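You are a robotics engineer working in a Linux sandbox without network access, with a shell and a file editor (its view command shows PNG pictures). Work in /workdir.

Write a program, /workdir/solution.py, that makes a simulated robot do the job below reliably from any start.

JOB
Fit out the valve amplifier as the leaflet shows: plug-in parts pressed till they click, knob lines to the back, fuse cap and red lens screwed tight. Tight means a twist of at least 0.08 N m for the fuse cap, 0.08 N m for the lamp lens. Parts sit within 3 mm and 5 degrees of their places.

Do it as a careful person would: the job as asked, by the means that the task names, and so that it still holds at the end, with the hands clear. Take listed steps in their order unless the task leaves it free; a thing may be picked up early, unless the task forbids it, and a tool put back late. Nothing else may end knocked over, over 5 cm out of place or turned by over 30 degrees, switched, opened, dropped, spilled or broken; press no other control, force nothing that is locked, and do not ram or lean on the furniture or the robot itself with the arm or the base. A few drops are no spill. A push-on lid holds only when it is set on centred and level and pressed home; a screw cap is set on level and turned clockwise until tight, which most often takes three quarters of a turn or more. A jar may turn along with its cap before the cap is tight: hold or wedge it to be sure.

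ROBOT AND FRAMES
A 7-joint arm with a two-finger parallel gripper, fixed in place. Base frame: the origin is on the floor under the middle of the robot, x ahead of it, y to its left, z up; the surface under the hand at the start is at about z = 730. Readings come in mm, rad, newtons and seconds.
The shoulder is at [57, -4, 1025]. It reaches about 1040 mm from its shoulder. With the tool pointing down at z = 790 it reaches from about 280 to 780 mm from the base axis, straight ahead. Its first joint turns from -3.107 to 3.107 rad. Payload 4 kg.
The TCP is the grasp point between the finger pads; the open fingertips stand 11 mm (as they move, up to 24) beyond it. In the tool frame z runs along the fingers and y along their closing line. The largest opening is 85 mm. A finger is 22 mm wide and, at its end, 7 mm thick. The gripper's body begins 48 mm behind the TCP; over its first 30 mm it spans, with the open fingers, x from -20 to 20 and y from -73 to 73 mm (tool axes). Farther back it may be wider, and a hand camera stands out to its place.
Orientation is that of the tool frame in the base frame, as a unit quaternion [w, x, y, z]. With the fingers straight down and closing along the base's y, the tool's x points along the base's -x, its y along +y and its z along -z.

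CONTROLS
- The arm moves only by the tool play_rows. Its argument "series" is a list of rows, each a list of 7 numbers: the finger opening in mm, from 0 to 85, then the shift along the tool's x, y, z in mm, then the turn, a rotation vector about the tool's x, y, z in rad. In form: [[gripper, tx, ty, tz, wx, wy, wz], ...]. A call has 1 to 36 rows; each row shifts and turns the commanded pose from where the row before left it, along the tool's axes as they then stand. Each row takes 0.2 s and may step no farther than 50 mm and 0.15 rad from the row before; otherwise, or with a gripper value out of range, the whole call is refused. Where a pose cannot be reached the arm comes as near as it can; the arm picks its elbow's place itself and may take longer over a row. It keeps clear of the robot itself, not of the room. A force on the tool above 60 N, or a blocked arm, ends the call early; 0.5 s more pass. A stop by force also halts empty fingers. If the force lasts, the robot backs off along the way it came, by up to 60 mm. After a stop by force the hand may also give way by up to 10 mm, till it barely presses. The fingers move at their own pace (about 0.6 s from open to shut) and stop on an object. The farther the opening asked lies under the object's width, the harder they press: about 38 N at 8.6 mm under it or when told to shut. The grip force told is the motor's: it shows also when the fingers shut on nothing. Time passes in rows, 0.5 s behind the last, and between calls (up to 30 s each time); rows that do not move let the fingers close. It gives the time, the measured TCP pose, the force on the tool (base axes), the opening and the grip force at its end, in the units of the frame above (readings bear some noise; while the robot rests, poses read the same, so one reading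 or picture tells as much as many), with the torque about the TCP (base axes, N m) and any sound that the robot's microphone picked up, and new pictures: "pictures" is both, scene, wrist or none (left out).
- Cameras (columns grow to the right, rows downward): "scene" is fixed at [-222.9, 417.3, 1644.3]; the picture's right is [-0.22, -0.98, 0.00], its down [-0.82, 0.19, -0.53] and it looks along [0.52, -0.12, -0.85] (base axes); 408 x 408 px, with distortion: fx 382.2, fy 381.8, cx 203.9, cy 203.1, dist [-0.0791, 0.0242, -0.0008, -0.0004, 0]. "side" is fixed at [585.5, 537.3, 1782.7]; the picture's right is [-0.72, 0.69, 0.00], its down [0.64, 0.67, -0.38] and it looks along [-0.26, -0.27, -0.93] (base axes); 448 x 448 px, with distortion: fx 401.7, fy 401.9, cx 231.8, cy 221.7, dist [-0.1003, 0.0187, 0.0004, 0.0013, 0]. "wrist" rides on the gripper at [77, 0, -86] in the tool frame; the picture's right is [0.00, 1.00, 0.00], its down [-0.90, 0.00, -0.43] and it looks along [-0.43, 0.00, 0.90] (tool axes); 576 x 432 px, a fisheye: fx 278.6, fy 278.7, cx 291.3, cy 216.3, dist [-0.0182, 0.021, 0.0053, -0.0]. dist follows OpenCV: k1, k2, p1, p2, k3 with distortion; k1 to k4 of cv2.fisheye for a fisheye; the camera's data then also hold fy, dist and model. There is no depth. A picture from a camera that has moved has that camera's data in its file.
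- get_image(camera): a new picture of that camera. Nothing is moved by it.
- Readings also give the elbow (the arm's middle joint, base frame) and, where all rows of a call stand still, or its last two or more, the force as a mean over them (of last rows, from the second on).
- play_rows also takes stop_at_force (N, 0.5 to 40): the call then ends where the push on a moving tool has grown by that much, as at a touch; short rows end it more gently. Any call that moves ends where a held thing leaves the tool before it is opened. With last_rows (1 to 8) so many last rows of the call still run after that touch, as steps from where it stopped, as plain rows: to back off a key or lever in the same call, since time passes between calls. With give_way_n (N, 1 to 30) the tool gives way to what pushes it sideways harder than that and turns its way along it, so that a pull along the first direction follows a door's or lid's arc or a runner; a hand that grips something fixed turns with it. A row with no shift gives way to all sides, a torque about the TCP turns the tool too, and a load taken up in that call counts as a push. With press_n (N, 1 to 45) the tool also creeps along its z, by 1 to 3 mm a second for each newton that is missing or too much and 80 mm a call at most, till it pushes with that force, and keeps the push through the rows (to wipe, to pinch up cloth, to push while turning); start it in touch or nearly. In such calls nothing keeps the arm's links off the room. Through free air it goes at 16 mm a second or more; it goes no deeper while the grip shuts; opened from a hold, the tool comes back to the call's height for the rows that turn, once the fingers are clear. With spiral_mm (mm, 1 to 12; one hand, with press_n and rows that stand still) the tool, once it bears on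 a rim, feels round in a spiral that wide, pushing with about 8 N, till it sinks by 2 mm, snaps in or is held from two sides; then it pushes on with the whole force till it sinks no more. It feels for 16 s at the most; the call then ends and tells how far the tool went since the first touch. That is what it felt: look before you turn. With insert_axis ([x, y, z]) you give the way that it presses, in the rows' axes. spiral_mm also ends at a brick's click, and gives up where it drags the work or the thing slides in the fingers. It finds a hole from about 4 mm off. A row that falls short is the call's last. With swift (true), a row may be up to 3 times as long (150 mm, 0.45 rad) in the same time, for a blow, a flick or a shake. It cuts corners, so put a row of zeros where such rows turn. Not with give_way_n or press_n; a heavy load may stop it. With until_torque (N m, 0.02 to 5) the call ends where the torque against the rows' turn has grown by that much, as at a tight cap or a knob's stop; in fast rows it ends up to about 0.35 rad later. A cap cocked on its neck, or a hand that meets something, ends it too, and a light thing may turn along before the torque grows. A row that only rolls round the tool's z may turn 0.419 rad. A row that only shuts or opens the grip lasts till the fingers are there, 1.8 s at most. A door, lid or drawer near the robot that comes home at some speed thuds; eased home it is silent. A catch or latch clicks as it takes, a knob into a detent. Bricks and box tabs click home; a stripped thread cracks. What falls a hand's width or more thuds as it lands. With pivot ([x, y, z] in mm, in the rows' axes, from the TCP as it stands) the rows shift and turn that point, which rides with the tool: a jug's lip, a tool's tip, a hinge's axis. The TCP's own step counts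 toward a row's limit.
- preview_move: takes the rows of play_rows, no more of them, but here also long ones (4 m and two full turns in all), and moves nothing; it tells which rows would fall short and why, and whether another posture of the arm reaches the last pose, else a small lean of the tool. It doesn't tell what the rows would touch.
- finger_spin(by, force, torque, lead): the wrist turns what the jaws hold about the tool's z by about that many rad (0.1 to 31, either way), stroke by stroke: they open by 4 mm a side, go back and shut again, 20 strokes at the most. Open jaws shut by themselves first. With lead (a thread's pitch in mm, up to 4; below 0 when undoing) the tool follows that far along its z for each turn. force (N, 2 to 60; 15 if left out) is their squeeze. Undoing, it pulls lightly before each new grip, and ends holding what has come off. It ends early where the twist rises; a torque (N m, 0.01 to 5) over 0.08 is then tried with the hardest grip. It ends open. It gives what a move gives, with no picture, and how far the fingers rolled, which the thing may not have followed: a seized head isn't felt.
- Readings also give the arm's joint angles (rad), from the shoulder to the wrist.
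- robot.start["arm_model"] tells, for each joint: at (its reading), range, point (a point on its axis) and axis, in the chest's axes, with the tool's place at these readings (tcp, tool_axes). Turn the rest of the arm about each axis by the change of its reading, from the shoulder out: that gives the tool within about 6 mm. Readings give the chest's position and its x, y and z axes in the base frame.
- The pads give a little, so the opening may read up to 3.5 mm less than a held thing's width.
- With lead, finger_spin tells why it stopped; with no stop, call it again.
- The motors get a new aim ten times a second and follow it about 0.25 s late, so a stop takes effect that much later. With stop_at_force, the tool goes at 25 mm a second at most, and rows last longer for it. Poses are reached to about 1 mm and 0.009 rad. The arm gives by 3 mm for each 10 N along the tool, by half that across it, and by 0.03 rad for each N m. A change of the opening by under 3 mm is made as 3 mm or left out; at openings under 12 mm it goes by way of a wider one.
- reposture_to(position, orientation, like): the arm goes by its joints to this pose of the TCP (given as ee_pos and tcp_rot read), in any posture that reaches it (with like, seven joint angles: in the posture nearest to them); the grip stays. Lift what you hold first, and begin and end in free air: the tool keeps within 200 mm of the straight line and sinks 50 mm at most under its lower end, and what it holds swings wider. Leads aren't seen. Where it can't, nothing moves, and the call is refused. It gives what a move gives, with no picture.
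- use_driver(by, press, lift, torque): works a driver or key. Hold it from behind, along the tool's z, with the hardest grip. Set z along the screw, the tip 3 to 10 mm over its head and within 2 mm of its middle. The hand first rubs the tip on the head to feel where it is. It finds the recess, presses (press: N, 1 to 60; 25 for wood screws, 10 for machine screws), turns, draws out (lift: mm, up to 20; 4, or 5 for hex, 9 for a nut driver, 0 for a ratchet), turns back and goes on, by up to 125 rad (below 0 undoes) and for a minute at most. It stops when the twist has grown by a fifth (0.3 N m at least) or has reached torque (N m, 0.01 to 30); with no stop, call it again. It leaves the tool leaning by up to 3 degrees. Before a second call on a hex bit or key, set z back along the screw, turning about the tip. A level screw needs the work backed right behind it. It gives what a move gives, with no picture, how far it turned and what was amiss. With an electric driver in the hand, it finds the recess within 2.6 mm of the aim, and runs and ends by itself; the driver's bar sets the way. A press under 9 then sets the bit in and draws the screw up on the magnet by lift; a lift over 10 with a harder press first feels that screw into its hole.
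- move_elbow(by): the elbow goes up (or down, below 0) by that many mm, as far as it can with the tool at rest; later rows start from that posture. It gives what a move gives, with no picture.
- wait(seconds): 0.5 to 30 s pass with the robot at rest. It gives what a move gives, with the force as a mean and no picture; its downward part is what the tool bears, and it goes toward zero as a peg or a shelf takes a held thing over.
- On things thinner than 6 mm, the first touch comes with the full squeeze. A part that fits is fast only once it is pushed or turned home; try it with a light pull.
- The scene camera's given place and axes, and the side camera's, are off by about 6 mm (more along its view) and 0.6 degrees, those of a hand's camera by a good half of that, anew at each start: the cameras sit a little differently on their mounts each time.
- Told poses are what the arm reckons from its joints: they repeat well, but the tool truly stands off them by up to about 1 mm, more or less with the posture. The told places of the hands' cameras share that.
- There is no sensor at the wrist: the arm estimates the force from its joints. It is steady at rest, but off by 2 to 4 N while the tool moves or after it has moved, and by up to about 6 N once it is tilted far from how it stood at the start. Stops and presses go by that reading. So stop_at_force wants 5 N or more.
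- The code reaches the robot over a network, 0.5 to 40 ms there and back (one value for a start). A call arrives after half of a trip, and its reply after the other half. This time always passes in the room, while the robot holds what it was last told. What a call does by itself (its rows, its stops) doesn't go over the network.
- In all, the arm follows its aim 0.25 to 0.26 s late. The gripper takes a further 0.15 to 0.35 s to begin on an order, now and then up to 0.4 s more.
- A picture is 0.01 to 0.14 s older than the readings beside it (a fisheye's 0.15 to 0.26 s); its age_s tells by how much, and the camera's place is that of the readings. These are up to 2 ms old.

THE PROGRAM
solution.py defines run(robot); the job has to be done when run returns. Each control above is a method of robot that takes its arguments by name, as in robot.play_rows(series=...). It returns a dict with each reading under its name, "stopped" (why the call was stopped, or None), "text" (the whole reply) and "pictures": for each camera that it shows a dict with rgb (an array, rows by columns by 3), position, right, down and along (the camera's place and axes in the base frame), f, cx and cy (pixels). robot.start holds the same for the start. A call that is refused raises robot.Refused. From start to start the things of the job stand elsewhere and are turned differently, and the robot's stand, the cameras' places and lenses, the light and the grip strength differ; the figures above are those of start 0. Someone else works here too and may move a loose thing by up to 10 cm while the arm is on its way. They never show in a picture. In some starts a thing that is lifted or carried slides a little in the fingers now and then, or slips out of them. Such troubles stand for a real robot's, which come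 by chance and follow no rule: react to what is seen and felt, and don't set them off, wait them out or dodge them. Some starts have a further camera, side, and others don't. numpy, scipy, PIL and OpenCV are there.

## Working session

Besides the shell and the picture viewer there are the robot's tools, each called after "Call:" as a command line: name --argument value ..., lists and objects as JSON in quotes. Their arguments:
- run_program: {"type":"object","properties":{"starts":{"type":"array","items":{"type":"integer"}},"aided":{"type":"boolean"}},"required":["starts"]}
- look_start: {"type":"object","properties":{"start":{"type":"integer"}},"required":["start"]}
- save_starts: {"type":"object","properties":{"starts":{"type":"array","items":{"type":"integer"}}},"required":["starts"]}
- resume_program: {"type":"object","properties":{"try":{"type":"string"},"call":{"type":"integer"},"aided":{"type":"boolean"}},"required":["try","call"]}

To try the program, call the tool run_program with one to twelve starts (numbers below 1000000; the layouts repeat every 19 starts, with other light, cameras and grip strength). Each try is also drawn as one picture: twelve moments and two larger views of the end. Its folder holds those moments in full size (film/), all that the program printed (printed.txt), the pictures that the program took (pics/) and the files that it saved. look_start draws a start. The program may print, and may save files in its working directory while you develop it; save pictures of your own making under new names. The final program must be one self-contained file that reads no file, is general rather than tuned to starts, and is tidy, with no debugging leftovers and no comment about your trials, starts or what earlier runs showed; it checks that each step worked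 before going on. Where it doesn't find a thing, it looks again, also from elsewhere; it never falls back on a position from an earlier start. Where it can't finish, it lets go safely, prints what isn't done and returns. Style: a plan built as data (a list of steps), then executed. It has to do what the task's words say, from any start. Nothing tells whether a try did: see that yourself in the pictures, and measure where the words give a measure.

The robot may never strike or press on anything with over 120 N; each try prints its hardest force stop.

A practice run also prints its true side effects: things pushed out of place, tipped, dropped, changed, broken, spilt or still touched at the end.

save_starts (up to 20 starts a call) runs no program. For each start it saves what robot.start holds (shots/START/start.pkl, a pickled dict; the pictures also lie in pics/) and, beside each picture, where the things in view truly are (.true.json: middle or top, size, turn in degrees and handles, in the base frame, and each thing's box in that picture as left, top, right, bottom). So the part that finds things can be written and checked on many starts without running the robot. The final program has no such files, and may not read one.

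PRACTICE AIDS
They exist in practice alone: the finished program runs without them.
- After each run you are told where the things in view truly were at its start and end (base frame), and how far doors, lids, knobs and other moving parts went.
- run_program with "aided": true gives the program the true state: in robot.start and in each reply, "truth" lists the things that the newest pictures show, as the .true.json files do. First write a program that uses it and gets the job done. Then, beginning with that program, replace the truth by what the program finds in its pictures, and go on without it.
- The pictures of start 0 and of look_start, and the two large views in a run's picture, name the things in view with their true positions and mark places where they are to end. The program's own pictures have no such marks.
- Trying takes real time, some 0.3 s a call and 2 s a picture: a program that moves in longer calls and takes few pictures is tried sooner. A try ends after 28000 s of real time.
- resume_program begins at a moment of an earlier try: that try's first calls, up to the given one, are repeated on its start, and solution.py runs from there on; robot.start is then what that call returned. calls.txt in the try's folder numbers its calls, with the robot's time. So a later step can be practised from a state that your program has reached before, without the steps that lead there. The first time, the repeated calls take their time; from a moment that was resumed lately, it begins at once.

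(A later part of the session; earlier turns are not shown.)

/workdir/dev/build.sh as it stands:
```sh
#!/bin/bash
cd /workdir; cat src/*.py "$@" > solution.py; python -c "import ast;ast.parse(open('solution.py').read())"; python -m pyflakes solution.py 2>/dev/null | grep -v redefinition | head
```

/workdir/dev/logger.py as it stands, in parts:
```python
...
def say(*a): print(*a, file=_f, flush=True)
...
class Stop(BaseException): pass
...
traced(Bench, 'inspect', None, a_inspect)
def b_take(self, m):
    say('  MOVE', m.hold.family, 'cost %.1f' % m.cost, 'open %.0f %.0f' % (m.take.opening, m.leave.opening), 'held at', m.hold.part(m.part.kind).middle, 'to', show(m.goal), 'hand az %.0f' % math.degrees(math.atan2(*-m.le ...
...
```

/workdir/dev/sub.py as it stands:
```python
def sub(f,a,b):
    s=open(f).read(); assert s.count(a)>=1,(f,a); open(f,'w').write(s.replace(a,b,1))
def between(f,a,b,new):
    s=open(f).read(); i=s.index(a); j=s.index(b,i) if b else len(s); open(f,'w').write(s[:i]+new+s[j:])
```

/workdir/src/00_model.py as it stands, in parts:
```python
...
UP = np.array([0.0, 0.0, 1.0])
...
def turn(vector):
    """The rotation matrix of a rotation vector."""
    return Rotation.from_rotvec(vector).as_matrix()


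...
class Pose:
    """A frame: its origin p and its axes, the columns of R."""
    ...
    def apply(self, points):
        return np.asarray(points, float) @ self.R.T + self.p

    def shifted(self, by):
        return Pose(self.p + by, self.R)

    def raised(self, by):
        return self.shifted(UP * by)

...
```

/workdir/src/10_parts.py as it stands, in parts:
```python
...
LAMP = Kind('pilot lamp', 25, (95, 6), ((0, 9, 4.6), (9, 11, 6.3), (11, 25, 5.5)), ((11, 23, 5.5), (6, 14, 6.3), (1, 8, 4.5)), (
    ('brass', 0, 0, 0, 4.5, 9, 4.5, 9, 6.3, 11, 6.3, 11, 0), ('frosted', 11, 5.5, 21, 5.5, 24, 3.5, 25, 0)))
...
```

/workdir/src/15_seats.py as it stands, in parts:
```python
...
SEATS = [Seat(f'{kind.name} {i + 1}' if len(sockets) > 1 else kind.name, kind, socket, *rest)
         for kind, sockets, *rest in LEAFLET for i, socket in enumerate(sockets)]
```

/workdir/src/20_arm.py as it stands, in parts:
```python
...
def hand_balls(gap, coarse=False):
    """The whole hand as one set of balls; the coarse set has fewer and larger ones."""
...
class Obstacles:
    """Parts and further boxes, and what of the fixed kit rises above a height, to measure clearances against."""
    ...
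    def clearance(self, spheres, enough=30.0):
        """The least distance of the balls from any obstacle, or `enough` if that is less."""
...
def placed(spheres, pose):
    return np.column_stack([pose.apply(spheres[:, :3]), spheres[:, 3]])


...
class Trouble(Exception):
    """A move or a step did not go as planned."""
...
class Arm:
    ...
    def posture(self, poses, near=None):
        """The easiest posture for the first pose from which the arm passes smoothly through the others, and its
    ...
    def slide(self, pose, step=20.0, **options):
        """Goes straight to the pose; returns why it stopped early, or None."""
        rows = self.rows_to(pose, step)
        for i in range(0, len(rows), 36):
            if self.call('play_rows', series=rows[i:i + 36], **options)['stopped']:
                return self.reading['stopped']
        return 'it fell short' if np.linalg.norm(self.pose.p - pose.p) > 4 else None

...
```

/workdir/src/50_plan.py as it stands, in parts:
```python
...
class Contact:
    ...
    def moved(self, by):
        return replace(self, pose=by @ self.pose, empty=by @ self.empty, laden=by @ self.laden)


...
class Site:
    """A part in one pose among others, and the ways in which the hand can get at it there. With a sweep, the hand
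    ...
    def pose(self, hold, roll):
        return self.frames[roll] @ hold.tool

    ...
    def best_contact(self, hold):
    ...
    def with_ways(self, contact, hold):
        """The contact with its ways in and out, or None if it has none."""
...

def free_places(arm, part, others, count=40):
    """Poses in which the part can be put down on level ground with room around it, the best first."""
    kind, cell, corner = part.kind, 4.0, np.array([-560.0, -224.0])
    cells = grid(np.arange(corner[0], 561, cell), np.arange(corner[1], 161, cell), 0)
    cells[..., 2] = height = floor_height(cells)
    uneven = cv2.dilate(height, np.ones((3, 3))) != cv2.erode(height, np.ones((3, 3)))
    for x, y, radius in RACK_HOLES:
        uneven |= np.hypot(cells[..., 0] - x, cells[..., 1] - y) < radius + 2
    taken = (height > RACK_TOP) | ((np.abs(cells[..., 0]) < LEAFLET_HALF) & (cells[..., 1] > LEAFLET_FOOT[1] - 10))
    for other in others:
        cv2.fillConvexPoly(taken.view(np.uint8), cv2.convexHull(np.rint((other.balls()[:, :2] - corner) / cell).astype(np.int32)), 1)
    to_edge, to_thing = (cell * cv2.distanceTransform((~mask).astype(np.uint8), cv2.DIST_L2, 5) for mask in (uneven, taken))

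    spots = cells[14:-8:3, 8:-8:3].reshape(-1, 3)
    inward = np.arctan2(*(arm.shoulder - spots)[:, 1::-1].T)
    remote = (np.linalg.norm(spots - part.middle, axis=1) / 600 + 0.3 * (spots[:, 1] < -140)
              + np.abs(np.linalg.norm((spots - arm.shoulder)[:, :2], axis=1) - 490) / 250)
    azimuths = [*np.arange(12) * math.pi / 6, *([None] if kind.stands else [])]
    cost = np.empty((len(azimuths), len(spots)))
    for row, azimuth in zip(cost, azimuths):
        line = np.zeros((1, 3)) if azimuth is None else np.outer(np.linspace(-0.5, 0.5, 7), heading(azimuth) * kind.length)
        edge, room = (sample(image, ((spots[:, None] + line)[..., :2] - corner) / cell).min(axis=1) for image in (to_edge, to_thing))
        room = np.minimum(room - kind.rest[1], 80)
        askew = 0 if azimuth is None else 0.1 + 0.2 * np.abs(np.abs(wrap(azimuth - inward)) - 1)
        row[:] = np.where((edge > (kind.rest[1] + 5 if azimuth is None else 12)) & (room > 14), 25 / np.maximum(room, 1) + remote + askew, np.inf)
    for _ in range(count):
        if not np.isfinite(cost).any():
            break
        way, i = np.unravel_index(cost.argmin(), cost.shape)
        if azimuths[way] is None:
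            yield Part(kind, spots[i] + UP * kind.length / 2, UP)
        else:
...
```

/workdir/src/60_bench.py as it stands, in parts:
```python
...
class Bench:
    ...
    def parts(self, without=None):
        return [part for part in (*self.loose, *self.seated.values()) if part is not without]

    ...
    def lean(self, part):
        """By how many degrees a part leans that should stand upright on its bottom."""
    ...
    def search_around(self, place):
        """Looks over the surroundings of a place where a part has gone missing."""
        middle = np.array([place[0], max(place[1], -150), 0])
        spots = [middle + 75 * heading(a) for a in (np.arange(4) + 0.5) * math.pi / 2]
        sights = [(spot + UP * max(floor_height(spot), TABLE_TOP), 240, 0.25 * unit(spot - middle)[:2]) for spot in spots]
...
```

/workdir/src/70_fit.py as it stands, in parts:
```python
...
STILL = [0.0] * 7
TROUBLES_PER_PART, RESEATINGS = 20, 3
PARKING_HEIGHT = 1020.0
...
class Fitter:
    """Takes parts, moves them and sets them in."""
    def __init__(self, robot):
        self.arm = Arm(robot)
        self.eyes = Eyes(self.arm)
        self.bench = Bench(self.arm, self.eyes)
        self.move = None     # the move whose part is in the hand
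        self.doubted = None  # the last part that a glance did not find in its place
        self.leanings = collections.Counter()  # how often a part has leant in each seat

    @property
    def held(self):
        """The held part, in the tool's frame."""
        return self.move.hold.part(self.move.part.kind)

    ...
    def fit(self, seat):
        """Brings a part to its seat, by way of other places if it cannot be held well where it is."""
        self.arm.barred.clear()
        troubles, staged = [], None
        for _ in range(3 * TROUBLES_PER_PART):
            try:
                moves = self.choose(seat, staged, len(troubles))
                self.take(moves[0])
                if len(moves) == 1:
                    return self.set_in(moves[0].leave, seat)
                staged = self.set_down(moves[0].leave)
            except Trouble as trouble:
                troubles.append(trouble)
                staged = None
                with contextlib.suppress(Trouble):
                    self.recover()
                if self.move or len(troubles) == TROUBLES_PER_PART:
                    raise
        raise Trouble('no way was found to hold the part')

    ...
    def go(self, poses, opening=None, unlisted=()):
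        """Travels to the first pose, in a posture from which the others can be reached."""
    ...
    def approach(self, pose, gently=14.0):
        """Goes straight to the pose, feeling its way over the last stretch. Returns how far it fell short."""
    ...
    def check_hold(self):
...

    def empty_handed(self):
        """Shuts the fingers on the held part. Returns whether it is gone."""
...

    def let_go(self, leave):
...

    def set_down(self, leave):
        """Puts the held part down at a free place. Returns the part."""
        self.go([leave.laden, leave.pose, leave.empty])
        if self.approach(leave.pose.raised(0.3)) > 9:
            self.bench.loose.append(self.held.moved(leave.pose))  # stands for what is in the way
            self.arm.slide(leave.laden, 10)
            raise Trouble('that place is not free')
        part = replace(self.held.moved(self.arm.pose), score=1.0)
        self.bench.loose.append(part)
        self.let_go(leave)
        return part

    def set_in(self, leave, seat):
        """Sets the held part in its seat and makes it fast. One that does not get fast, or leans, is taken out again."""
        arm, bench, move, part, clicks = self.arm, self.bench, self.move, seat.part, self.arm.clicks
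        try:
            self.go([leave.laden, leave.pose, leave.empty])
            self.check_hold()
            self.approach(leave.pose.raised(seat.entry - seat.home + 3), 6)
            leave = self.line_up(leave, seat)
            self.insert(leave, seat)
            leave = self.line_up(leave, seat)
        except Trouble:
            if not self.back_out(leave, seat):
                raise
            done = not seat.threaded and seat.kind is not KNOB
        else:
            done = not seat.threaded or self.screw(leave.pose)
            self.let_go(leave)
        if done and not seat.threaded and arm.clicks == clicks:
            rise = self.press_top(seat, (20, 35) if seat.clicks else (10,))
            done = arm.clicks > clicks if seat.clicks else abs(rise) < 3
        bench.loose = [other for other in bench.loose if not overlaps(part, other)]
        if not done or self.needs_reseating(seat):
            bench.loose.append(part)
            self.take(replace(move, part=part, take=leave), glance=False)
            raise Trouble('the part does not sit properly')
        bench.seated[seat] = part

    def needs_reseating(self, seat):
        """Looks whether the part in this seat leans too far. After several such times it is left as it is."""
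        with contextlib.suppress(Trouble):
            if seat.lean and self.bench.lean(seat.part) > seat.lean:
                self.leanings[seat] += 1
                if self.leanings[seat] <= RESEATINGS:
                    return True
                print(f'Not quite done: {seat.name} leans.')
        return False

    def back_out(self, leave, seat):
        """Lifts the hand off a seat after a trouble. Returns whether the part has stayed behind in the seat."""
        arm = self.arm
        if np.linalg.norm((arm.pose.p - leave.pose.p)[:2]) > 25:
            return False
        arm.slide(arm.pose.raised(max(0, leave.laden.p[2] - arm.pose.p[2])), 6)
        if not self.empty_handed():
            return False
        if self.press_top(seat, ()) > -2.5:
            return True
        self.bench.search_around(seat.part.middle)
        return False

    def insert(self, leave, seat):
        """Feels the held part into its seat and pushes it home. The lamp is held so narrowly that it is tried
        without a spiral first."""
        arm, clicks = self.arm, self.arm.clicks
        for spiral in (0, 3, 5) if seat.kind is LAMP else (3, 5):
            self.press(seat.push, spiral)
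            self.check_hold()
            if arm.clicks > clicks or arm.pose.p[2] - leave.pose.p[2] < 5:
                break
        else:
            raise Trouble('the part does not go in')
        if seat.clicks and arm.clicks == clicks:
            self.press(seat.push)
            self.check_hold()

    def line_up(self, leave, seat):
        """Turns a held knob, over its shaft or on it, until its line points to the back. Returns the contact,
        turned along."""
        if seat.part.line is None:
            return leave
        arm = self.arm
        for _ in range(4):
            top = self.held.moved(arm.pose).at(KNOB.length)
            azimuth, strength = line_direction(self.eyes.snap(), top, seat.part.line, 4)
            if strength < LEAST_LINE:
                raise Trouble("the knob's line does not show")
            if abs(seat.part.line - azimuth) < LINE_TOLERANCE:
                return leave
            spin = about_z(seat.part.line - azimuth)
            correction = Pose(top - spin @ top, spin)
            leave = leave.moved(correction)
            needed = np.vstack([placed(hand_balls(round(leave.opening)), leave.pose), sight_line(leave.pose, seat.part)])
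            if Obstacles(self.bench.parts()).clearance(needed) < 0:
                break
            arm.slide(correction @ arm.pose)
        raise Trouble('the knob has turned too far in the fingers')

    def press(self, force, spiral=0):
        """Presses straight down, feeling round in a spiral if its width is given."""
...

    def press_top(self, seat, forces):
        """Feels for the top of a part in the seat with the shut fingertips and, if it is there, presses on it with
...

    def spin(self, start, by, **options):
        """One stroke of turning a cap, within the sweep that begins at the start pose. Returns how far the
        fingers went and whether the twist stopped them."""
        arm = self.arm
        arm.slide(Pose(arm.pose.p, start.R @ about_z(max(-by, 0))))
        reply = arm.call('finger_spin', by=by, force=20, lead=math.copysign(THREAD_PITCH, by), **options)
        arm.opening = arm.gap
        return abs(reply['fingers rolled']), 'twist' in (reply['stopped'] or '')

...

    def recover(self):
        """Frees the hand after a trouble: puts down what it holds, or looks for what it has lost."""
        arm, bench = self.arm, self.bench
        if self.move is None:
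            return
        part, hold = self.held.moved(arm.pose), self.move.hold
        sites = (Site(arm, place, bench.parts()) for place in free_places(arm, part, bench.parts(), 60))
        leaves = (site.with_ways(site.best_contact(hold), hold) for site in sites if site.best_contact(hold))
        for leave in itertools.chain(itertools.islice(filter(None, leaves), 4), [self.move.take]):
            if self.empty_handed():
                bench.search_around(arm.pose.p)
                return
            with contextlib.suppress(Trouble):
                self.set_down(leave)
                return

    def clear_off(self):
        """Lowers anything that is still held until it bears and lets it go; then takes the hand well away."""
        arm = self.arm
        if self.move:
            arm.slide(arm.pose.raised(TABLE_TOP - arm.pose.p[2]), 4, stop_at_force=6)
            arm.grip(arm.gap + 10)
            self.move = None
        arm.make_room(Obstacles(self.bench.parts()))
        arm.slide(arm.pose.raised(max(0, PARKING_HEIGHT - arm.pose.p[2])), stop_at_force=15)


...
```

```bash
cd /workdir && export OMP_NUM_THREADS=1 && python - <<'E'
exec(open('dev/sub.py').read())
F='src/70_fit.py'
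sub(F,'TROUBLES_PER_PART, RESEATINGS = 20, 3','TROUBLES_PER_PART, FRESH_STARTS = 20, 3')
sub(F,"""        self.leanings = collections.Counter()  # how often a part has leant in each seat
""","""        self.touched = None  # the seat into which a part was last pushed
        self.fresh_starts = collections.Counter()  # how often a part was taken out of each seat to do better
""")
sub(F,"""                    self.recover()
                if self.move""","""                    self.recover()
                    self.press_beneath(seat)
                if self.move""")
between(F,'    def set_down(self, leave):','    def set_in(','''    def set_down(self, leave, slack=9):
        """Puts the held part down at a free place, where it may touch so much too early. Returns the part."""
        self.go([leave.laden, leave.pose, leave.empty])
        if self.approach(leave.pose.raised(0.3)) > slack:
            self.bench.loose.append(self.held.moved(leave.pose))  # stands for what is in the way
            self.arm.slide(leave.laden, 10)
            raise Trouble('that place is not free')
        part = replace(self.held.moved(self.arm.pose), score=1.0)
        self.bench.loose.append(part)
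        self.let_go(leave)
        return part

''')
between(F,'    def needs_reseating(','    def back_out(','''    def needs_reseating(self, seat):
        """Looks whether the part in this seat leans too far."""
        with contextlib.suppress(Trouble):
            if seat.lean and self.bench.lean(seat.part) > seat.lean:
                if self.may_start_afresh(seat):
                    return True
                print(f'Not quite done: {seat.name} leans.')
        return False

    def may_start_afresh(self, seat):
        self.fresh_starts[seat] += 1
        return self.fresh_starts[seat] <= FRESH_STARTS

''')
between(F,'    def insert(self','    def line_up(','''    def insert(self, leave, seat):
        """Feels the held part into its seat and pushes it home. The lamp is held so narrowly that it is tried
        without a spiral first. A part that could topple has to click before it is let go."""
        arm, clicks, self.touched = self.arm, self.arm.clicks, seat
        for spiral in (0, 3, 5) if seat.kind is LAMP else (3, 5):
            self.press(seat.push, spiral)
            self.check_hold()
            if arm.clicks > clicks or arm.pose.p[2] - leave.pose.p[2] < 5:
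                break
        else:
            raise Trouble('the part does not go in')
        if seat.clicks and arm.clicks == clicks:
            self.press(seat.push)
            self.check_hold()
        if seat.lean and arm.clicks == clicks and self.may_start_afresh(seat):
            raise Trouble('the part does not click')

''')
sub(F,'''    def spin(self, start''','''    def press_beneath(self, seat):
        """After a failed try at a shield or cap, presses the part that it is to cover home again."""
        beneath = [other for other in self.bench.seated if other.socket is seat.socket]
        if beneath and self.touched is seat and not self.move:
            self.touched = None
            self.press_top(beneath[0], (20 if beneath[0].clicks else 10,))

    def spin(self, start''')
between(F,'    def recover(self):','    def clear_off(','''    def recover(self):
        """Frees the hand after a trouble: puts down what it holds, or looks for what it has lost. The part may have
        slid in the fingers, so from the second place on it is let go wherever it bears."""
        arm, bench = self.arm, self.bench
        if self.move is None:
            return
        part, hold = self.held.moved(arm.pose), self.move.hold

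        def leaves(upright):
            sites = (Site(arm, place, bench.parts()) for place in free_places(arm, part, bench.parts(), 60, upright))
            ways = (site.with_ways(site.best_contact(hold), hold) for site in sites if site.best_contact(hold))
            yield from itertools.islice(filter(None, ways), 3)

        for tried, leave in enumerate(itertools.chain(leaves(False), leaves(True), [self.move.take])):
            if self.empty_handed():
                bench.search_around(arm.pose.p)
                return
            with contextlib.suppress(Trouble):
                self.set_down(leave, 35 if tried else 9)
                return

''')
F='src/50_plan.py'
sub(F,'''def free_places(arm, part, others, count=40):
    """Poses in which the part can be put down on level ground with room around it, the best first."""''','''def free_places(arm, part, others, count=40, upright=False):
    """Poses in which the part can be put down on level ground with room around it, the best first. If they are to
    be upright, there is room for it to fall over."""''')
sub(F,"    azimuths = [*np.arange(12) * math.pi / 6, *([None] if kind.stands else [])]\n","    azimuths = [None] if upright else [*np.arange(12) * math.pi / 6, *([None] if kind.stands else [])]\n    spots_x = None\n")
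sub(F,"    spots_x = None\n","")
sub(F,"        room = np.minimum(room - kind.rest[1], 80)\n","        room = np.minimum(room - (0.6 * kind.length if upright else kind.rest[1]), 80)\n")
E
grep -n "heard" runs/032_start2014/log.txt | head -3 | cut -c1-200; awk '/^== pilot lamp/,/^== fuse /' runs/032_start2001/log.txt | grep -n -B8 -A12 "left the tool" | cut -c1-170 | head -40; grep -n -B3 -A3 "above 60\|60 N" runs/032_start20{01,14}/log.txt | cut -c1-220
```

```text
101:    218 play n10 press_n=25 [-39.1  49.9 830.8] F [ 1.2 -0.6  2.4] gap 34.3 stopped in row 10: it sank and bears again, or is held from two sides; the commanded pose is now the measured one heard:
153:    316 play n10 press_n=20 [ -2.7  68.2 871.5] F [-0.6 -0.7 19.7] gap 0.0  heard: snap
210:    433 play n1  [ 56.   61.7 955.7] F [1.2 0.3 0.8] gap 41.1  heard: thud
15-    1432 play n4 stop_at_force=10 [-221.1 -203.6  768.9] F [-0.6  0.1 -0.3] gap 29.6  
16-    1434 play n1  [-221.2 -203.6  769.1] F [0.  1.  1.1] gap 10.4  
17-    1435 play n3  [-221.2 -203.1  794.3] F [-1.1  0.  -0.4] gap 10.4  
18-  HOLD true-believed (tool) [-0.   0.4 -0.2] tilt 96 / 95.0
19-    1438 repo n0  [-190.7 -203.9  840.6] F [ 0.2  0.3 -0.1] gap 10.4  
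20-   REFUSED reposture_to [0.69, 0.38, -0.43, 2.32, 0.48, 0.27, 2.18] [0.06, 0.55, -0.0, 2.23, 1.92, -0.82, 0.34]
21-    1443 repo n0  [-83.5 -75.5 861.7] F [-0.5 -0.2 -1.1] gap 10.4  
22-    1447 repo n0  [ -29.3 -154.2  864.9] F [ 1.1  0.6 -1.4] gap 10.4  
23:    1449 repo n0  [  33.9 -116.8  879.3] F [ 0.   0.  -1.5] gap 0.0 the held thing left the tool; the commanded pose is now the measured one 
24-  NOTE back_out False
25:  TROUBLE in set_in the arm stopped on its way: the held thing left the tool; the commanded pose is now the measured one
26-    1451 play n4  [  33.2 -116.8  879.2] F [ 1.7 -0.2 -2.3] gap 0.0  
27-    1452 play n1  [  33.2 -116.8  879.3] F [ 1.6 -0.3 -2.2] gap 84.8  
28-    1454 repo n0  [  39.2 -116.9  914.2] F [ 0.4  1.5 -2.4] gap 84.8  
29-    1457 repo n0  [291.  -87.5 917.1] F [ 1.2  0.6 -1.5] gap 84.8  
30-    1461 repo n0  [ 92.7 -98.  967.9] F [-0.8  0.1  1.2] gap 84.8  
31-    1462 repo n0  [ 94.1 -89.3 939.1] F [-1.6 -0.4 -0.6] gap 84.8  
32-    1464 repo n0  [-53.5 -92.5 934.2] F [-0.8 -0.9  0.2] gap 84.8  
33-    1467 repo n0  [ -49.6 -227.5  875.6] F [ 1.  -0.1  0.7] gap 84.8  
34-    1474 repo n0  [  86.7 -242.2  870.8] F [-0.1 -1.2 -1.1] gap 84.8  
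35-  AROUND control knob [  75.4 -128.8  751.5] az 0 tilt 0.0 sc 1.47 line 43.2
36-  AROUND pilot lamp [-79.7 -28.9 799. ] az -86 tilt 95.0 sc 0.60
37-    1480 repo n0  [ -87.4 -101.   852.8] F [ 1.3 -0.1 -1.8] gap 84.8  
runs/032_start2001/log.txt-182-    361 play n2 stop_at_force=10 [ 55.1  42.6 839.5] F [ 2.   0.  -2.8] gap 32.4  
runs/032_start2001/log.txt-183-    369 play n10 press_n=25 [ 55.9  41.7 827.9] F [ 3.9  1.8 -4.3] gap 32.4 stopped in row 10: it sank and bears again, or is held from two sides; the commanded pose is now the measured one
runs/032_start2001/log.txt-184-  HOLD true-believed (tool) [ 0.2 -0.5 -0.6] tilt 7 / 6.5
runs/032_start2001/log.txt:185:    372 play n10 press_n=25 [ 55.9  43.8 824.5] F [ 0.2  0.2 -3.5] gap 32.4 stopped in row 10: the force on the tool passed its limit at 60 N (the readings are from after the stop); the com
runs/032_start2001/log.txt-186-  HOLD true-believed (tool) [3.8 0.2 1.3] tilt 1 / 5.5
runs/032_start2001/log.txt-187-    373 play n1  [ 57.2  44.5 824.8] F [ 3.1  1.  -1.3] gap 41.2  
runs/032_start2001/log.txt-188-    374 play n5  [ 56.7   6.4 843.9] F [ 3.2  0.5 -1.9] gap 41.2  
--
runs/032_start2014/log.txt-186-    379 play n2 stop_at_force=10 [ 56.3  39.2 839.5] F [1.3 1.8 1.6] gap 32.8  
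runs/032_start2014/log.txt-187-    393 play n10 press_n=25 [ 56.5  36.  829.3] F [-0.1  1.3  2. ] gap 32.5 stopped in row 10: it sank and bears again, or is held from two sides; the commanded pose is now the measured one
runs/032_start2014/log.txt-188-  HOLD true-believed (tool) [-1.2  0.8 -0.7] tilt 13 / 13.2
runs/032_start2014/log.txt:189:    396 play n10 press_n=25 [ 56.4  34.6 827.3] F [-2.7 -0.6  4.3] gap 32.5 stopped in row 10: the force on the tool passed its limit at 60 N (the readings are from after the stop); the com
runs/032_start2014/log.txt-190-  HOLD true-believed (tool) [-1.2  0.1 -5.1] tilt 19 / 12.7
runs/032_start2014/log.txt-191-    398 play n1  [ 56.3  34.4 827.6] F [1.1 2.1 0.3] gap 41.1  
runs/032_start2014/log.txt-192-    399 play n5  [ 56.4  16.7 845.1] F [0.6 1.5 0.5] gap 41.6  
```

```bash
cd /workdir && export OMP_NUM_THREADS=1 && cat > dev/inject4.py <<'E'


# ---- development: takes parts with a turned hand, as if they had slid in the fingers
DONE = set(); _take = Fitter.take
def take(self, move, glance=True):
    seat = next((s for s in SEATS if s.kind is move.goal.kind and np.linalg.norm(s.part.middle - move.goal.middle) < 1), None)
    if glance and seat and seat not in DONE and seat.kind.length > 50:
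        DONE.add(seat); arm = self.arm; rng = np.random.default_rng(int(abs(arm.kit.p[0] * 1000 + arm.kit.p[1] * 77)) + len(DONE))
        a = math.radians(rng.choice([8, 13, 20])); pose, part = move.take.pose, move.part
        c = pose.apply([0, 0, 10]); c = part.middle + part.axis * ((c - part.middle) @ part.axis); options = []
        for sign in rng.permutation([1, -1]):
            for up in (0, 2, 4):
                spin = turn(pose.R[:, 1] * a * sign); t = move.take.moved(Pose(c - spin @ c + up * UP, spin))
                t = replace(t, laden=t.pose.shifted(move.take.laden.p - pose.p), empty=t.pose.shifted(move.take.empty.p - pose.p))
                if Obstacles(self.bench.parts(without=part)).clearance(placed(hand_balls(round(t.opening)), t.pose)) > 0.5 and Obstacles([part], above=math.inf).clearance(placed(hand_balls(round(t.opening)), t.pose)) > 1 and np.isfinite(arm.posture([t.empty, t.pose, t.laden])[1]): options.append((sign, t))
        if options and rng.random() < 0.7:
            say('  NOTE slid %.0f' % (math.degrees(a) * options[0][0])); move = replace(move, take=options[0][1])
    return _take(self, move, glance)
Fitter.take = take
_fit = Fitter.fit
def fit(self, seat):
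    if seat.kind is LAMP: self.clear_off(); raise Stop()
    return _fit(self, seat)
Fitter.fit = fit
E
dev/build.sh dev/logger.py dev/inject4.py
```

```text
(no output)
```

Call:
run_program --starts '[2013,2014,2015,2016]' --aided true

```text
start 2013: the program crashed; ended at 142 s after 53 calls; force stops 0; side effects: none; picture: runs/033_start2013/film.png
truly, at the start (base frame, mm): fuse middle [68.0, 486.0, 758.0], turned -45.0 degrees; small valve middle [332.0, 653.0, 752.0], turned -158.0 degrees; valve shield middle [559.0, 191.0, 774.0], turned -45.0 degrees; small valve middle [216.0, 360.0, 752.0], turned 112.0 degrees; valve shield middle [597.0, 152.0, 774.0], turned -45.0 degrees; small valve middle [228.0, 700.0, 754.0], turned -22.0 degrees; valve shield middle [473.0, 15.0, 756.0], turned -162.0 degrees; power valve middle [82.0, 670.0, 746.0], turned -30.0 degrees; power valve middle [159.0, 584.0, 790.0], turned -70.0 degrees; rectifier valve middle [240.0, 605.0, 799.0], turned -45.0 degrees; smoothing capacitor middle [601.0, 228.0, 760.0], turned 66.0 degrees; smoothing capacitor middle [767.0, 204.0, 759.0], turned -135.0 degrees; pilot lamp middle [281.0, 290.0, 748.0], turned -146.0 degrees; fuse cap middle [632.0, 60.0, 753.0], turned -50.0 degrees; lamp lens middle [543.0, 20.0, 757.0], turned -45.0 degrees; control knob middle [464.0, 99.0, 751.0], turned -20.0 degrees
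truly, at the end (base frame, mm): small valve middle [332.0, 653.0, 752.0], turned -158.0 degrees; valve shield middle [559.0, 191.0, 774.0], turned -45.0 degrees; small valve middle [216.0, 360.0, 752.0], turned 112.0 degrees; valve shield middle [597.0, 152.0, 774.0], turned -45.0 degrees; small valve middle [228.0, 700.0, 754.0], turned -22.0 degrees; valve shield middle [473.0, 15.0, 756.0], turned -162.0 degrees; power valve middle [82.0, 670.0, 746.0], turned -30.0 degrees; power valve middle [159.0, 584.0, 790.0], turned -70.0 degrees; rectifier valve middle [240.0, 605.0, 799.0], turned -45.0 degrees; smoothing capacitor middle [601.0, 228.0, 760.0], turned 66.0 degrees; smoothing capacitor middle [767.0, 204.0, 759.0], turned -135.0 degrees; pilot lamp middle [281.0, 290.0, 748.0], turned -146.0 degrees; fuse cap middle [632.0, 60.0, 753.0], turned -50.0 degrees; lamp lens middle [543.0, 20.0, 757.0], turned -45.0 degrees; control knob middle [464.0, 99.0, 751.0], turned -20.0 degrees; control knob middle [518.0, 51.0, 751.0], turned -142.0 degrees
Traceback (most recent call last):
  File "solution.py", line 2308, in run
    try: _run(robot)
         ~~~~^^^^^^^
  File "solution.py", line 2209, in run
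    step()
    ~~~~^^
  File "solution.py", line 2333, in fit
    return _fit(self, seat)
  File "solution.py", line 2253, in new
    try: r = old(self, *a, **k)
             ~~~^^^^^^^^^^^^^^^
  File "solution.py", line 1875, in fit
    self.take(moves[0])
    ~~~~~~~~~^^^^^^^^^^
  File "solution.py", line 2328, in take
    return _take(self, move, glance)
  File "solution.py", line 2252, in new
    if before: before(self, *a)
               ~~~~~~^^^^^^^^^^
TypeError: b_take() takes 2 positional arguments but 3 were given

start 2014: the program crashed; ended at 135 s after 52 calls; force stops 0; side effects: none; picture: runs/033_start2014/film.png
truly, at the start (base frame, mm): small valve middle [222.0, 307.0, 752.0], turned 103.0 degrees; valve shield middle [614.0, 277.0, 756.0], turned -85.0 degrees; small valve middle [126.0, 329.0, 749.0], turned -78.0 degrees; valve shield middle [334.0, 190.0, 756.0], turned 142.0 degrees; small valve middle [189.0, 400.0, 752.0], turned -46.0 degrees; valve shield middle [439.0, 35.0, 756.0], turned 133.0 degrees; power valve middle [334.0, 640.0, 758.0], turned -61.0 degrees; power valve middle [274.0, 491.0, 758.0], turned 109.0 degrees; rectifier valve middle [266.0, 678.0, 762.0], turned 27.0 degrees; smoothing capacitor middle [650.0, 220.0, 760.0], turned -116.0 degrees; smoothing capacitor middle [748.0, 135.0, 747.0], turned -142.0 degrees; pilot lamp middle [136.0, 377.0, 748.0], turned 11.0 degrees; fuse cap middle [590.0, 67.0, 753.0], turned -45.0 degrees; lamp lens middle [593.0, -67.0, 742.0], turned 31.0 degrees; control knob middle [464.0, 99.0, 751.0], turned -20.0 degrees; control knob middle [503.0, 60.0, 751.0], turned -85.0 degrees
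truly, at the end (base frame, mm): small valve middle [222.0, 307.0, 752.0], turned 103.0 degrees; valve shield middle [614.0, 277.0, 756.0], turned -85.0 degrees; small valve middle [126.0, 329.0, 749.0], turned -78.0 degrees; valve shield middle [334.0, 190.0, 756.0], turned 142.0 degrees; small valve middle [189.0, 400.0, 752.0], turned -46.0 degrees; valve shield middle [439.0, 35.0, 756.0], turned 133.0 degrees; power valve middle [334.0, 640.0, 758.0], turned -61.0 degrees; power valve middle [274.0, 491.0, 758.0], turned 109.0 degrees; rectifier valve middle [266.0, 678.0, 762.0], turned 27.0 degrees; smoothing capacitor middle [650.0, 220.0, 760.0], turned -116.0 degrees; smoothing capacitor middle [748.0, 135.0, 747.0], turned -142.0 degrees; pilot lamp middle [136.0, 377.0, 748.0], turned 11.0 degrees; fuse cap middle [590.0, 67.0, 753.0], turned -45.0 degrees; lamp lens middle [593.0, -67.0, 742.0], turned 31.0 degrees; control knob middle [464.0, 99.0, 751.0], turned -20.0 degrees; control knob middle [503.0, 60.0, 751.0], turned -85.0 degrees
Traceback (most recent call last):
  File "solution.py", line 2308, in run
    try: _run(robot)
         ~~~~^^^^^^^
  File "solution.py", line 2209, in run
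    step()
    ~~~~^^
  File "solution.py", line 2333, in fit
    return _fit(self, seat)
  File "solution.py", line 2253, in new
    try: r = old(self, *a, **k)
             ~~~^^^^^^^^^^^^^^^
  File "solution.py", line 1875, in fit
    self.take(moves[0])
    ~~~~~~~~~^^^^^^^^^^
  File "solution.py", line 2328, in take
    return _take(self, move, glance)
  File "solution.py", line 2252, in new
    if before: before(self, *a)
               ~~~~~~^^^^^^^^^^
TypeError: b_take() takes 2 positional arguments but 3 were given

start 2015: the program crashed; ended at 122 s after 49 calls; force stops 0; side effects: none; picture: runs/033_start2015/film.png
truly, at the start (base frame, mm): small valve middle [72.0, 519.0, 740.0], turned -175.0 degrees; valve shield middle [714.0, 329.0, 756.0], turned -53.0 degrees; small valve middle [101.0, 626.0, 741.0], turned 128.0 degrees; valve shield middle [680.0, 289.0, 756.0], turned -115.0 degrees; small valve middle [313.0, 732.0, 752.0], turned 66.0 degrees; valve shield middle [742.0, -60.0, 744.0], turned -52.0 degrees; power valve middle [391.0, 712.0, 758.0], turned 93.0 degrees; power valve middle [325.0, 559.0, 790.0], turned -45.0 degrees; rectifier valve middle [346.0, 641.0, 799.0], turned -45.0 degrees; smoothing capacitor middle [651.0, 230.0, 760.0], turned 149.0 degrees; smoothing capacitor middle [814.0, 274.0, 760.0], turned -152.0 degrees; pilot lamp middle [372.0, 521.0, 748.0], turned -85.0 degrees; fuse cap middle [723.0, 98.0, 753.0], turned -57.0 degrees; lamp lens middle [643.0, 57.0, 754.0], turned -70.0 degrees; control knob middle [570.0, 134.0, 751.0], turned -20.0 degrees; control knob middle [610.0, 95.0, 751.0], turned -85.0 degrees
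truly, at the end (base frame, mm): small valve middle [72.0, 519.0, 740.0], turned -175.0 degrees; valve shield middle [714.0, 329.0, 756.0], turned -53.0 degrees; small valve middle [101.0, 626.0, 741.0], turned 128.0 degrees; valve shield middle [680.0, 289.0, 756.0], turned -115.0 degrees; small valve middle [313.0, 732.0, 752.0], turned 66.0 degrees; valve shield middle [742.0, -60.0, 744.0], turned -52.0 degrees; power valve middle [391.0, 712.0, 758.0], turned 93.0 degrees; power valve middle [325.0, 559.0, 790.0], turned -45.0 degrees; rectifier valve middle [346.0, 641.0, 799.0], turned -45.0 degrees; smoothing capacitor middle [678.0, 144.0, 759.0], turned 56.0 degrees; smoothing capacitor middle [814.0, 274.0, 760.0], turned -152.0 degrees; pilot lamp middle [372.0, 521.0, 748.0], turned -85.0 degrees; fuse cap middle [723.0, 98.0, 753.0], turned -57.0 degrees; lamp lens middle [643.0, 57.0, 754.0], turned -70.0 degrees; control knob middle [570.0, 134.0, 751.0], turned -20.0 degrees; control knob middle [610.0, 95.0, 751.0], turned -85.0 degrees
Traceback (most recent call last):
  File "solution.py", line 2308, in run
    try: _run(robot)
         ~~~~^^^^^^^
  File "solution.py", line 2209, in run
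    step()
    ~~~~^^
  File "solution.py", line 2333, in fit
    return _fit(self, seat)
  File "solution.py", line 2253, in new
    try: r = old(self, *a, **k)
             ~~~^^^^^^^^^^^^^^^
  File "solution.py", line 1875, in fit
    self.take(moves[0])
    ~~~~~~~~~^^^^^^^^^^
  File "solution.py", line 2328, in take
    return _take(self, move, glance)
  File "solution.py", line 2252, in new
    if before: before(self, *a)
               ~~~~~~^^^^^^^^^^
TypeError: b_take() takes 2 positional arguments but 3 were given

start 2016: the program crashed; ended at 128 s after 53 calls; force stops 0; side effects: none; picture: runs/033_start2016/film.png
truly, at the start (base frame, mm): fuse middle [210.0, 415.0, 758.0], turned -45.0 degrees; small valve middle [169.0, 372.0, 752.0], turned -104.0 degrees; valve shield middle [521.0, 96.0, 756.0], turned -110.0 degrees; small valve middle [238.0, 311.0, 752.0], turned 170.0 degrees; valve shield middle [833.0, 165.0, 756.0], turned -82.0 degrees; small valve middle [412.0, 132.0, 752.0], turned 103.0 degrees; valve shield middle [759.0, 60.0, 756.0], turned -49.0 degrees; power valve middle [300.0, 513.0, 790.0], turned -45.0 degrees; power valve middle [475.0, 576.0, 758.0], turned -127.0 degrees; rectifier valve middle [382.0, 535.0, 799.0], turned -45.0 degrees; smoothing capacitor middle [743.0, 191.0, 760.0], turned 110.0 degrees; smoothing capacitor middle [939.0, 73.0, 748.0], turned -155.0 degrees; pilot lamp middle [423.0, 580.0, 748.0], turned 3.0 degrees; fuse cap middle [766.0, -19.0, 753.0], turned -94.0 degrees; lamp lens middle [693.0, -89.0, 753.0], turned -132.0 degrees; control knob middle [605.0, 29.0, 751.0], turned -20.0 degrees
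truly, at the end (base frame, mm): small valve middle [169.0, 372.0, 752.0], turned -104.0 degrees; valve shield middle [521.0, 96.0, 756.0], turned -110.0 degrees; small valve middle [238.0, 311.0, 752.0], turned 170.0 degrees; valve shield middle [833.0, 165.0, 756.0], turned -82.0 degrees; small valve middle [412.0, 132.0, 752.0], turned 103.0 degrees; valve shield middle [759.0, 60.0, 756.0], turned -49.0 degrees; power valve middle [300.0, 513.0, 790.0], turned -45.0 degrees; power valve middle [475.0, 576.0, 758.0], turned -127.0 degrees; rectifier valve middle [382.0, 535.0, 799.0], turned -45.0 degrees; smoothing capacitor middle [743.0, 191.0, 760.0], turned 110.0 degrees; smoothing capacitor middle [939.0, 73.0, 748.0], turned -155.0 degrees; pilot lamp middle [423.0, 580.0, 748.0], turned 3.0 degrees; fuse cap middle [766.0, -19.0, 753.0], turned -94.0 degrees; lamp lens middle [693.0, -89.0, 753.0], turned -132.0 degrees; control knob middle [605.0, 29.0, 751.0], turned -20.0 degrees; control knob middle [645.0, -11.0, 751.0], turned -85.0 degrees
Traceback (most recent call last):
  File "solution.py", line 2308, in run
    try: _run(robot)
         ~~~~^^^^^^^
  File "solution.py", line 2209, in run
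    step()
    ~~~~^^
  File "solution.py", line 2333, in fit
    return _fit(self, seat)
  File "solution.py", line 2253, in new
    try: r = old(self, *a, **k)
             ~~~^^^^^^^^^^^^^^^
  File "solution.py", line 1875, in fit
    self.take(moves[0])
    ~~~~~~~~~^^^^^^^^^^
  File "solution.py", line 2328, in take
    return _take(self, move, glance)
  File "solution.py", line 2252, in new
    if before: before(self, *a)
               ~~~~~~^^^^^^^^^^
TypeError: b_take() takes 2 positional arguments but 3 were given
```

```bash
cd /workdir && sed -i 's/return _take(self, move, glance)/return _take(self, move, glance=glance)/' dev/inject4.py && sed -i 's/^def b_take(self, m):/def b_take(self, m, *a):/' dev/logger.py && dev/build.sh dev/logger.py dev/inject4.py; grep -n "traced(Fitter, 'set_down')\|for n in ('choose'" dev/logger.py
```

```text
72:for n in ('choose', 'set_down', 'recover'): traced(Fitter, n)
```

Call:
run_program --starts '[2013,2014,2015,2016]' --aided true

```text
start 2013: the program ran to its end; ended at 1868 s after 835 calls; force stops 0; side effects: none; picture: runs/034_start2013/film.png
truly, at the start (base frame, mm): fuse middle [68.0, 486.0, 758.0], turned -45.0 degrees; small valve middle [332.0, 653.0, 752.0], turned -158.0 degrees; valve shield middle [559.0, 191.0, 774.0], turned -45.0 degrees; small valve middle [216.0, 360.0, 752.0], turned 112.0 degrees; valve shield middle [597.0, 152.0, 774.0], turned -45.0 degrees; small valve middle [228.0, 700.0, 754.0], turned -22.0 degrees; valve shield middle [473.0, 15.0, 756.0], turned -162.0 degrees; power valve middle [82.0, 670.0, 746.0], turned -30.0 degrees; power valve middle [159.0, 584.0, 790.0], turned -70.0 degrees; rectifier valve middle [240.0, 605.0, 799.0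], turned -45.0 degrees; smoothing capacitor middle [601.0, 228.0, 760.0], turned 66.0 degrees; smoothing capacitor middle [767.0, 204.0, 759.0], turned -135.0 degrees; pilot lamp middle [281.0, 290.0, 748.0], turned -146.0 degrees; fuse cap middle [632.0, 60.0, 753.0], turned -50.0 degrees; lamp lens middle [543.0, 20.0, 757.0], turned -45.0 degrees; control knob middle [464.0, 99.0, 751.0], turned -20.0 degrees
truly, at the end (base frame, mm): small valve middle [381.0, 379.0, 823.0], turned -174.0 degrees; valve shield middle [346.0, 414.0, 826.0], turned 121.0 degrees; small valve middle [311.0, 450.0, 824.0], turned 159.0 degrees; valve shield middle [381.0, 379.0, 826.0], turned 29.0 degrees; small valve middle [346.0, 414.0, 823.0], turned -141.0 degrees; valve shield middle [310.0, 449.0, 826.0], turned 175.0 degrees; power valve middle [424.0, 336.0, 841.0], turned 116.0 degrees; power valve middle [463.0, 296.0, 840.0], turned -175.0 degrees; rectifier valve middle [484.0, 362.0, 849.0], turned -45.0 degrees; smoothing capacitor middle [407.0, 438.0, 820.0], turned -84.0 degrees; smoothing capacitor middle [443.0, 401.0, 821.0], turned -10.0 degrees; pilot lamp middle [281.0, 290.0, 748.0], turned -146.0 degrees; fuse cap middle [632.0, 60.0, 753.0], turned -50.0 degrees; lamp lens middle [543.0, 20.0, 757.0], turned -45.0 degrees; control knob middle [464.0, 99.0, 751.0], turned -20.0 degrees; control knob middle [518.0, 51.0, 751.0], turned -142.0 degrees
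STOPPED BY GUARD
troubles 12

start 2014: the program ran to its end; ended at 1631 s after 825 calls; force stops 0; side effects: none; picture: runs/034_start2014/film.png
truly, at the start (base frame, mm): small valve middle [222.0, 307.0, 752.0], turned 103.0 degrees; valve shield middle [614.0, 277.0, 756.0], turned -85.0 degrees; small valve middle [126.0, 329.0, 749.0], turned -78.0 degrees; valve shield middle [334.0, 190.0, 756.0], turned 142.0 degrees; small valve middle [189.0, 400.0, 752.0], turned -46.0 degrees; valve shield middle [439.0, 35.0, 756.0], turned 133.0 degrees; power valve middle [334.0, 640.0, 758.0], turned -61.0 degrees; power valve middle [274.0, 491.0, 758.0], turned 109.0 degrees; rectifier valve middle [266.0, 678.0, 762.0], turned 27.0 degrees; smoothing capacitor middle [650.0, 220.0, 760.0], turned -116.0 degrees; smoothing capacitor middle [748.0, 135.0, 747.0], turned -142.0 degrees; pilot lamp middle [136.0, 377.0, 748.0], turned 11.0 degrees; fuse cap middle [590.0, 67.0, 753.0], turned -45.0 degrees; lamp lens middle [593.0, -67.0, 742.0], turned 31.0 degrees; control knob middle [464.0, 99.0, 751.0], turned -20.0 degrees; control knob middle [503.0, 60.0, 751.0], turned -85.0 degrees
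truly, at the end (base frame, mm): small valve middle [310.0, 449.0, 823.0], turned 134.0 degrees; valve shield middle [310.0, 449.0, 826.0], turned -146.0 degrees; small valve middle [381.0, 379.0, 824.0], turned 177.0 degrees; valve shield middle [381.0, 379.0, 826.0], turned 169.0 degrees; small valve middle [346.0, 414.0, 823.0], turned 38.0 degrees; valve shield middle [346.0, 414.0, 826.0], turned -128.0 degrees; power valve middle [424.0, 336.0, 841.0], turned -63.0 degrees; power valve middle [463.0, 296.0, 841.0], turned -72.0 degrees; rectifier valve middle [483.0, 362.0, 849.0], turned -148.0 degrees; smoothing capacitor middle [443.0, 401.0, 820.0], turned -93.0 degrees; smoothing capacitor middle [407.0, 438.0, 821.0], turned -22.0 degrees; pilot lamp middle [136.0, 377.0, 748.0], turned 11.0 degrees; fuse cap middle [590.0, 67.0, 753.0], turned -45.0 degrees; lamp lens middle [593.0, -67.0, 742.0], turned 31.0 degrees; control knob middle [464.0, 99.0, 751.0], turned -20.0 degrees; control knob middle [503.0, 60.0, 751.0], turned -85.0 degrees
STOPPED BY GUARD
troubles 6

start 2015: the program ran to its end; ended at 3398 s after 1641 calls; force stops 0; side effects: none; picture: runs/034_start2015/film.png
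truly, at the start (base frame, mm): small valve middle [72.0, 519.0, 740.0], turned -175.0 degrees; valve shield middle [714.0, 329.0, 756.0], turned -53.0 degrees; small valve middle [101.0, 626.0, 741.0], turned 128.0 degrees; valve shield middle [680.0, 289.0, 756.0], turned -115.0 degrees; small valve middle [313.0, 732.0, 752.0], turned 66.0 degrees; valve shield middle [742.0, -60.0, 744.0], turned -52.0 degrees; power valve middle [391.0, 712.0, 758.0], turned 93.0 degrees; power valve middle [325.0, 559.0, 790.0], turned -45.0 degrees; rectifier valve middle [346.0, 641.0, 799.0], turned -45.0 degrees; smoothing capacitor middle [651.0, 230.0, 760.0], turned 149.0 degrees; smoothing capacitor middle [814.0, 274.0, 760.0], turned -152.0 degrees; pilot lamp middle [372.0, 521.0, 748.0], turned -85.0 degrees; fuse cap middle [723.0, 98.0, 753.0], turned -57.0 degrees; lamp lens middle [643.0, 57.0, 754.0], turned -70.0 degrees; control knob middle [570.0, 134.0, 751.0], turned -20.0 degrees; control knob middle [610.0, 95.0, 751.0], turned -85.0 degrees
truly, at the end (base frame, mm): small valve middle [488.0, 414.0, 823.0], turned 112.0 degrees; valve shield middle [417.0, 485.0, 826.0], turned 168.0 degrees; valve shield middle [464.0, 470.0, 811.0], turned -130.0 degrees; small valve middle [260.0, 358.0, 753.0], turned 74.0 degrees; valve shield middle [250.0, 477.0, 787.0], turned 37.0 degrees; power valve middle [530.0, 372.0, 841.0], turned -53.0 degrees; power valve middle [570.0, 332.0, 840.0], turned 91.0 degrees; rectifier valve middle [589.0, 397.0, 849.0], turned 15.0 degrees; smoothing capacitor middle [514.0, 474.0, 821.0], turned -45.0 degrees; smoothing capacitor middle [550.0, 437.0, 821.0], turned 4.0 degrees; pilot lamp middle [372.0, 521.0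, 748.0], turned -85.0 degrees; fuse cap middle [723.0, 98.0, 753.0], turned -57.0 degrees; lamp lens middle [643.0, 57.0, 754.0], turned -70.0 degrees; control knob middle [570.0, 134.0, 751.0], turned -20.0 degrees; control knob middle [610.0, 95.0, 751.0], turned -85.0 degrees; control knob middle [617.0, 182.0, 751.0], turned 15.0 degrees
Stopped at fitting valve shield 2: the part does not go in. Not done: fitting valve shield 2, fitting valve shield 3, fitting pilot lamp, fitting fuse, fitting lamp lens, fitting fuse cap, fitting control knob 1, fitting control knob 2, fitting control knob 3, fitting control knob 4, fitting control knob 5.
troubles 29

start 2016: the program ran to its end; ended at 1147 s after 578 calls; force stops 0; side effects: none; picture: runs/034_start2016/film.png
truly, at the start (base frame, mm): fuse middle [210.0, 415.0, 758.0], turned -45.0 degrees; small valve middle [169.0, 372.0, 752.0], turned -104.0 degrees; valve shield middle [521.0, 96.0, 756.0], turned -110.0 degrees; small valve middle [238.0, 311.0, 752.0], turned 170.0 degrees; valve shield middle [833.0, 165.0, 756.0], turned -82.0 degrees; small valve middle [412.0, 132.0, 752.0], turned 103.0 degrees; valve shield middle [759.0, 60.0, 756.0], turned -49.0 degrees; power valve middle [300.0, 513.0, 790.0], turned -45.0 degrees; power valve middle [475.0, 576.0, 758.0], turned -127.0 degrees; rectifier valve middle [382.0, 535.0, 799.0], turned -45.0 degrees; smoothing capacitor middle [743.0, 191.0, 760.0], turned 110.0 degrees; smoothing capacitor middle [939.0, 73.0, 748.0], turned -155.0 degrees; pilot lamp middle [423.0, 580.0, 748.0], turned 3.0 degrees; fuse cap middle [766.0, -19.0, 753.0], turned -94.0 degrees; lamp lens middle [693.0, -89.0, 753.0], turned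 -132.0 degrees; control knob middle [605.0, 29.0, 751.0], turned -20.0 degrees
truly, at the end (base frame, mm): small valve middle [169.0, 372.0, 752.0], turned -104.0 degrees; valve shield middle [521.0, 96.0, 756.0], turned -110.0 degrees; small valve middle [238.0, 311.0, 752.0], turned 170.0 degrees; valve shield middle [710.0, 132.0, 774.0], turned -96.0 degrees; small valve middle [412.0, 132.0, 752.0], turned 103.0 degrees; valve shield middle [338.0, 422.0, 787.0], turned -176.0 degrees; power valve middle [300.0, 513.0, 790.0], turned -45.0 degrees; power valve middle [475.0, 576.0, 758.0], turned -127.0 degrees; rectifier valve middle [382.0, 535.0, 799.0], turned -45.0 degrees; smoothing capacitor middle [548.0, 367.0, 821.0], turned -32.0 degrees; smoothing capacitor middle [1102.0, 57.0, 748.0], turned -65.0 degrees; pilot lamp middle [423.0, 580.0, 748.0], turned 3.0 degrees; fuse cap middle [736.0, -28.0, 753.0], turned -99.0 degrees; lamp lens middle [693.0, -89.0, 753.0], turned -132.0 degrees; control knob middle [605.0, 29.0, 751.0], turned -20.0 degrees; control knob middle [645.0, -11.0, 751.0], turned -85.0 degrees
Stopped at fitting capacitor 2: the hand cannot get at the part. Not done: fitting capacitor 2, fitting rectifier valve, fitting power valve 1, fitting power valve 2, fitting small valve 1, fitting small valve 2, fitting small valve 3, fitting valve shield 1, fitting valve shield 2, fitting valve shield 3, fitting pilot lamp, fitting fuse, fitting lamp lens, fitting fuse cap, fitting control knob 1, fitting control knob 2, fitting control knob 3, fitting control knob 4, fitting control knob 5.
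troubles 22
```

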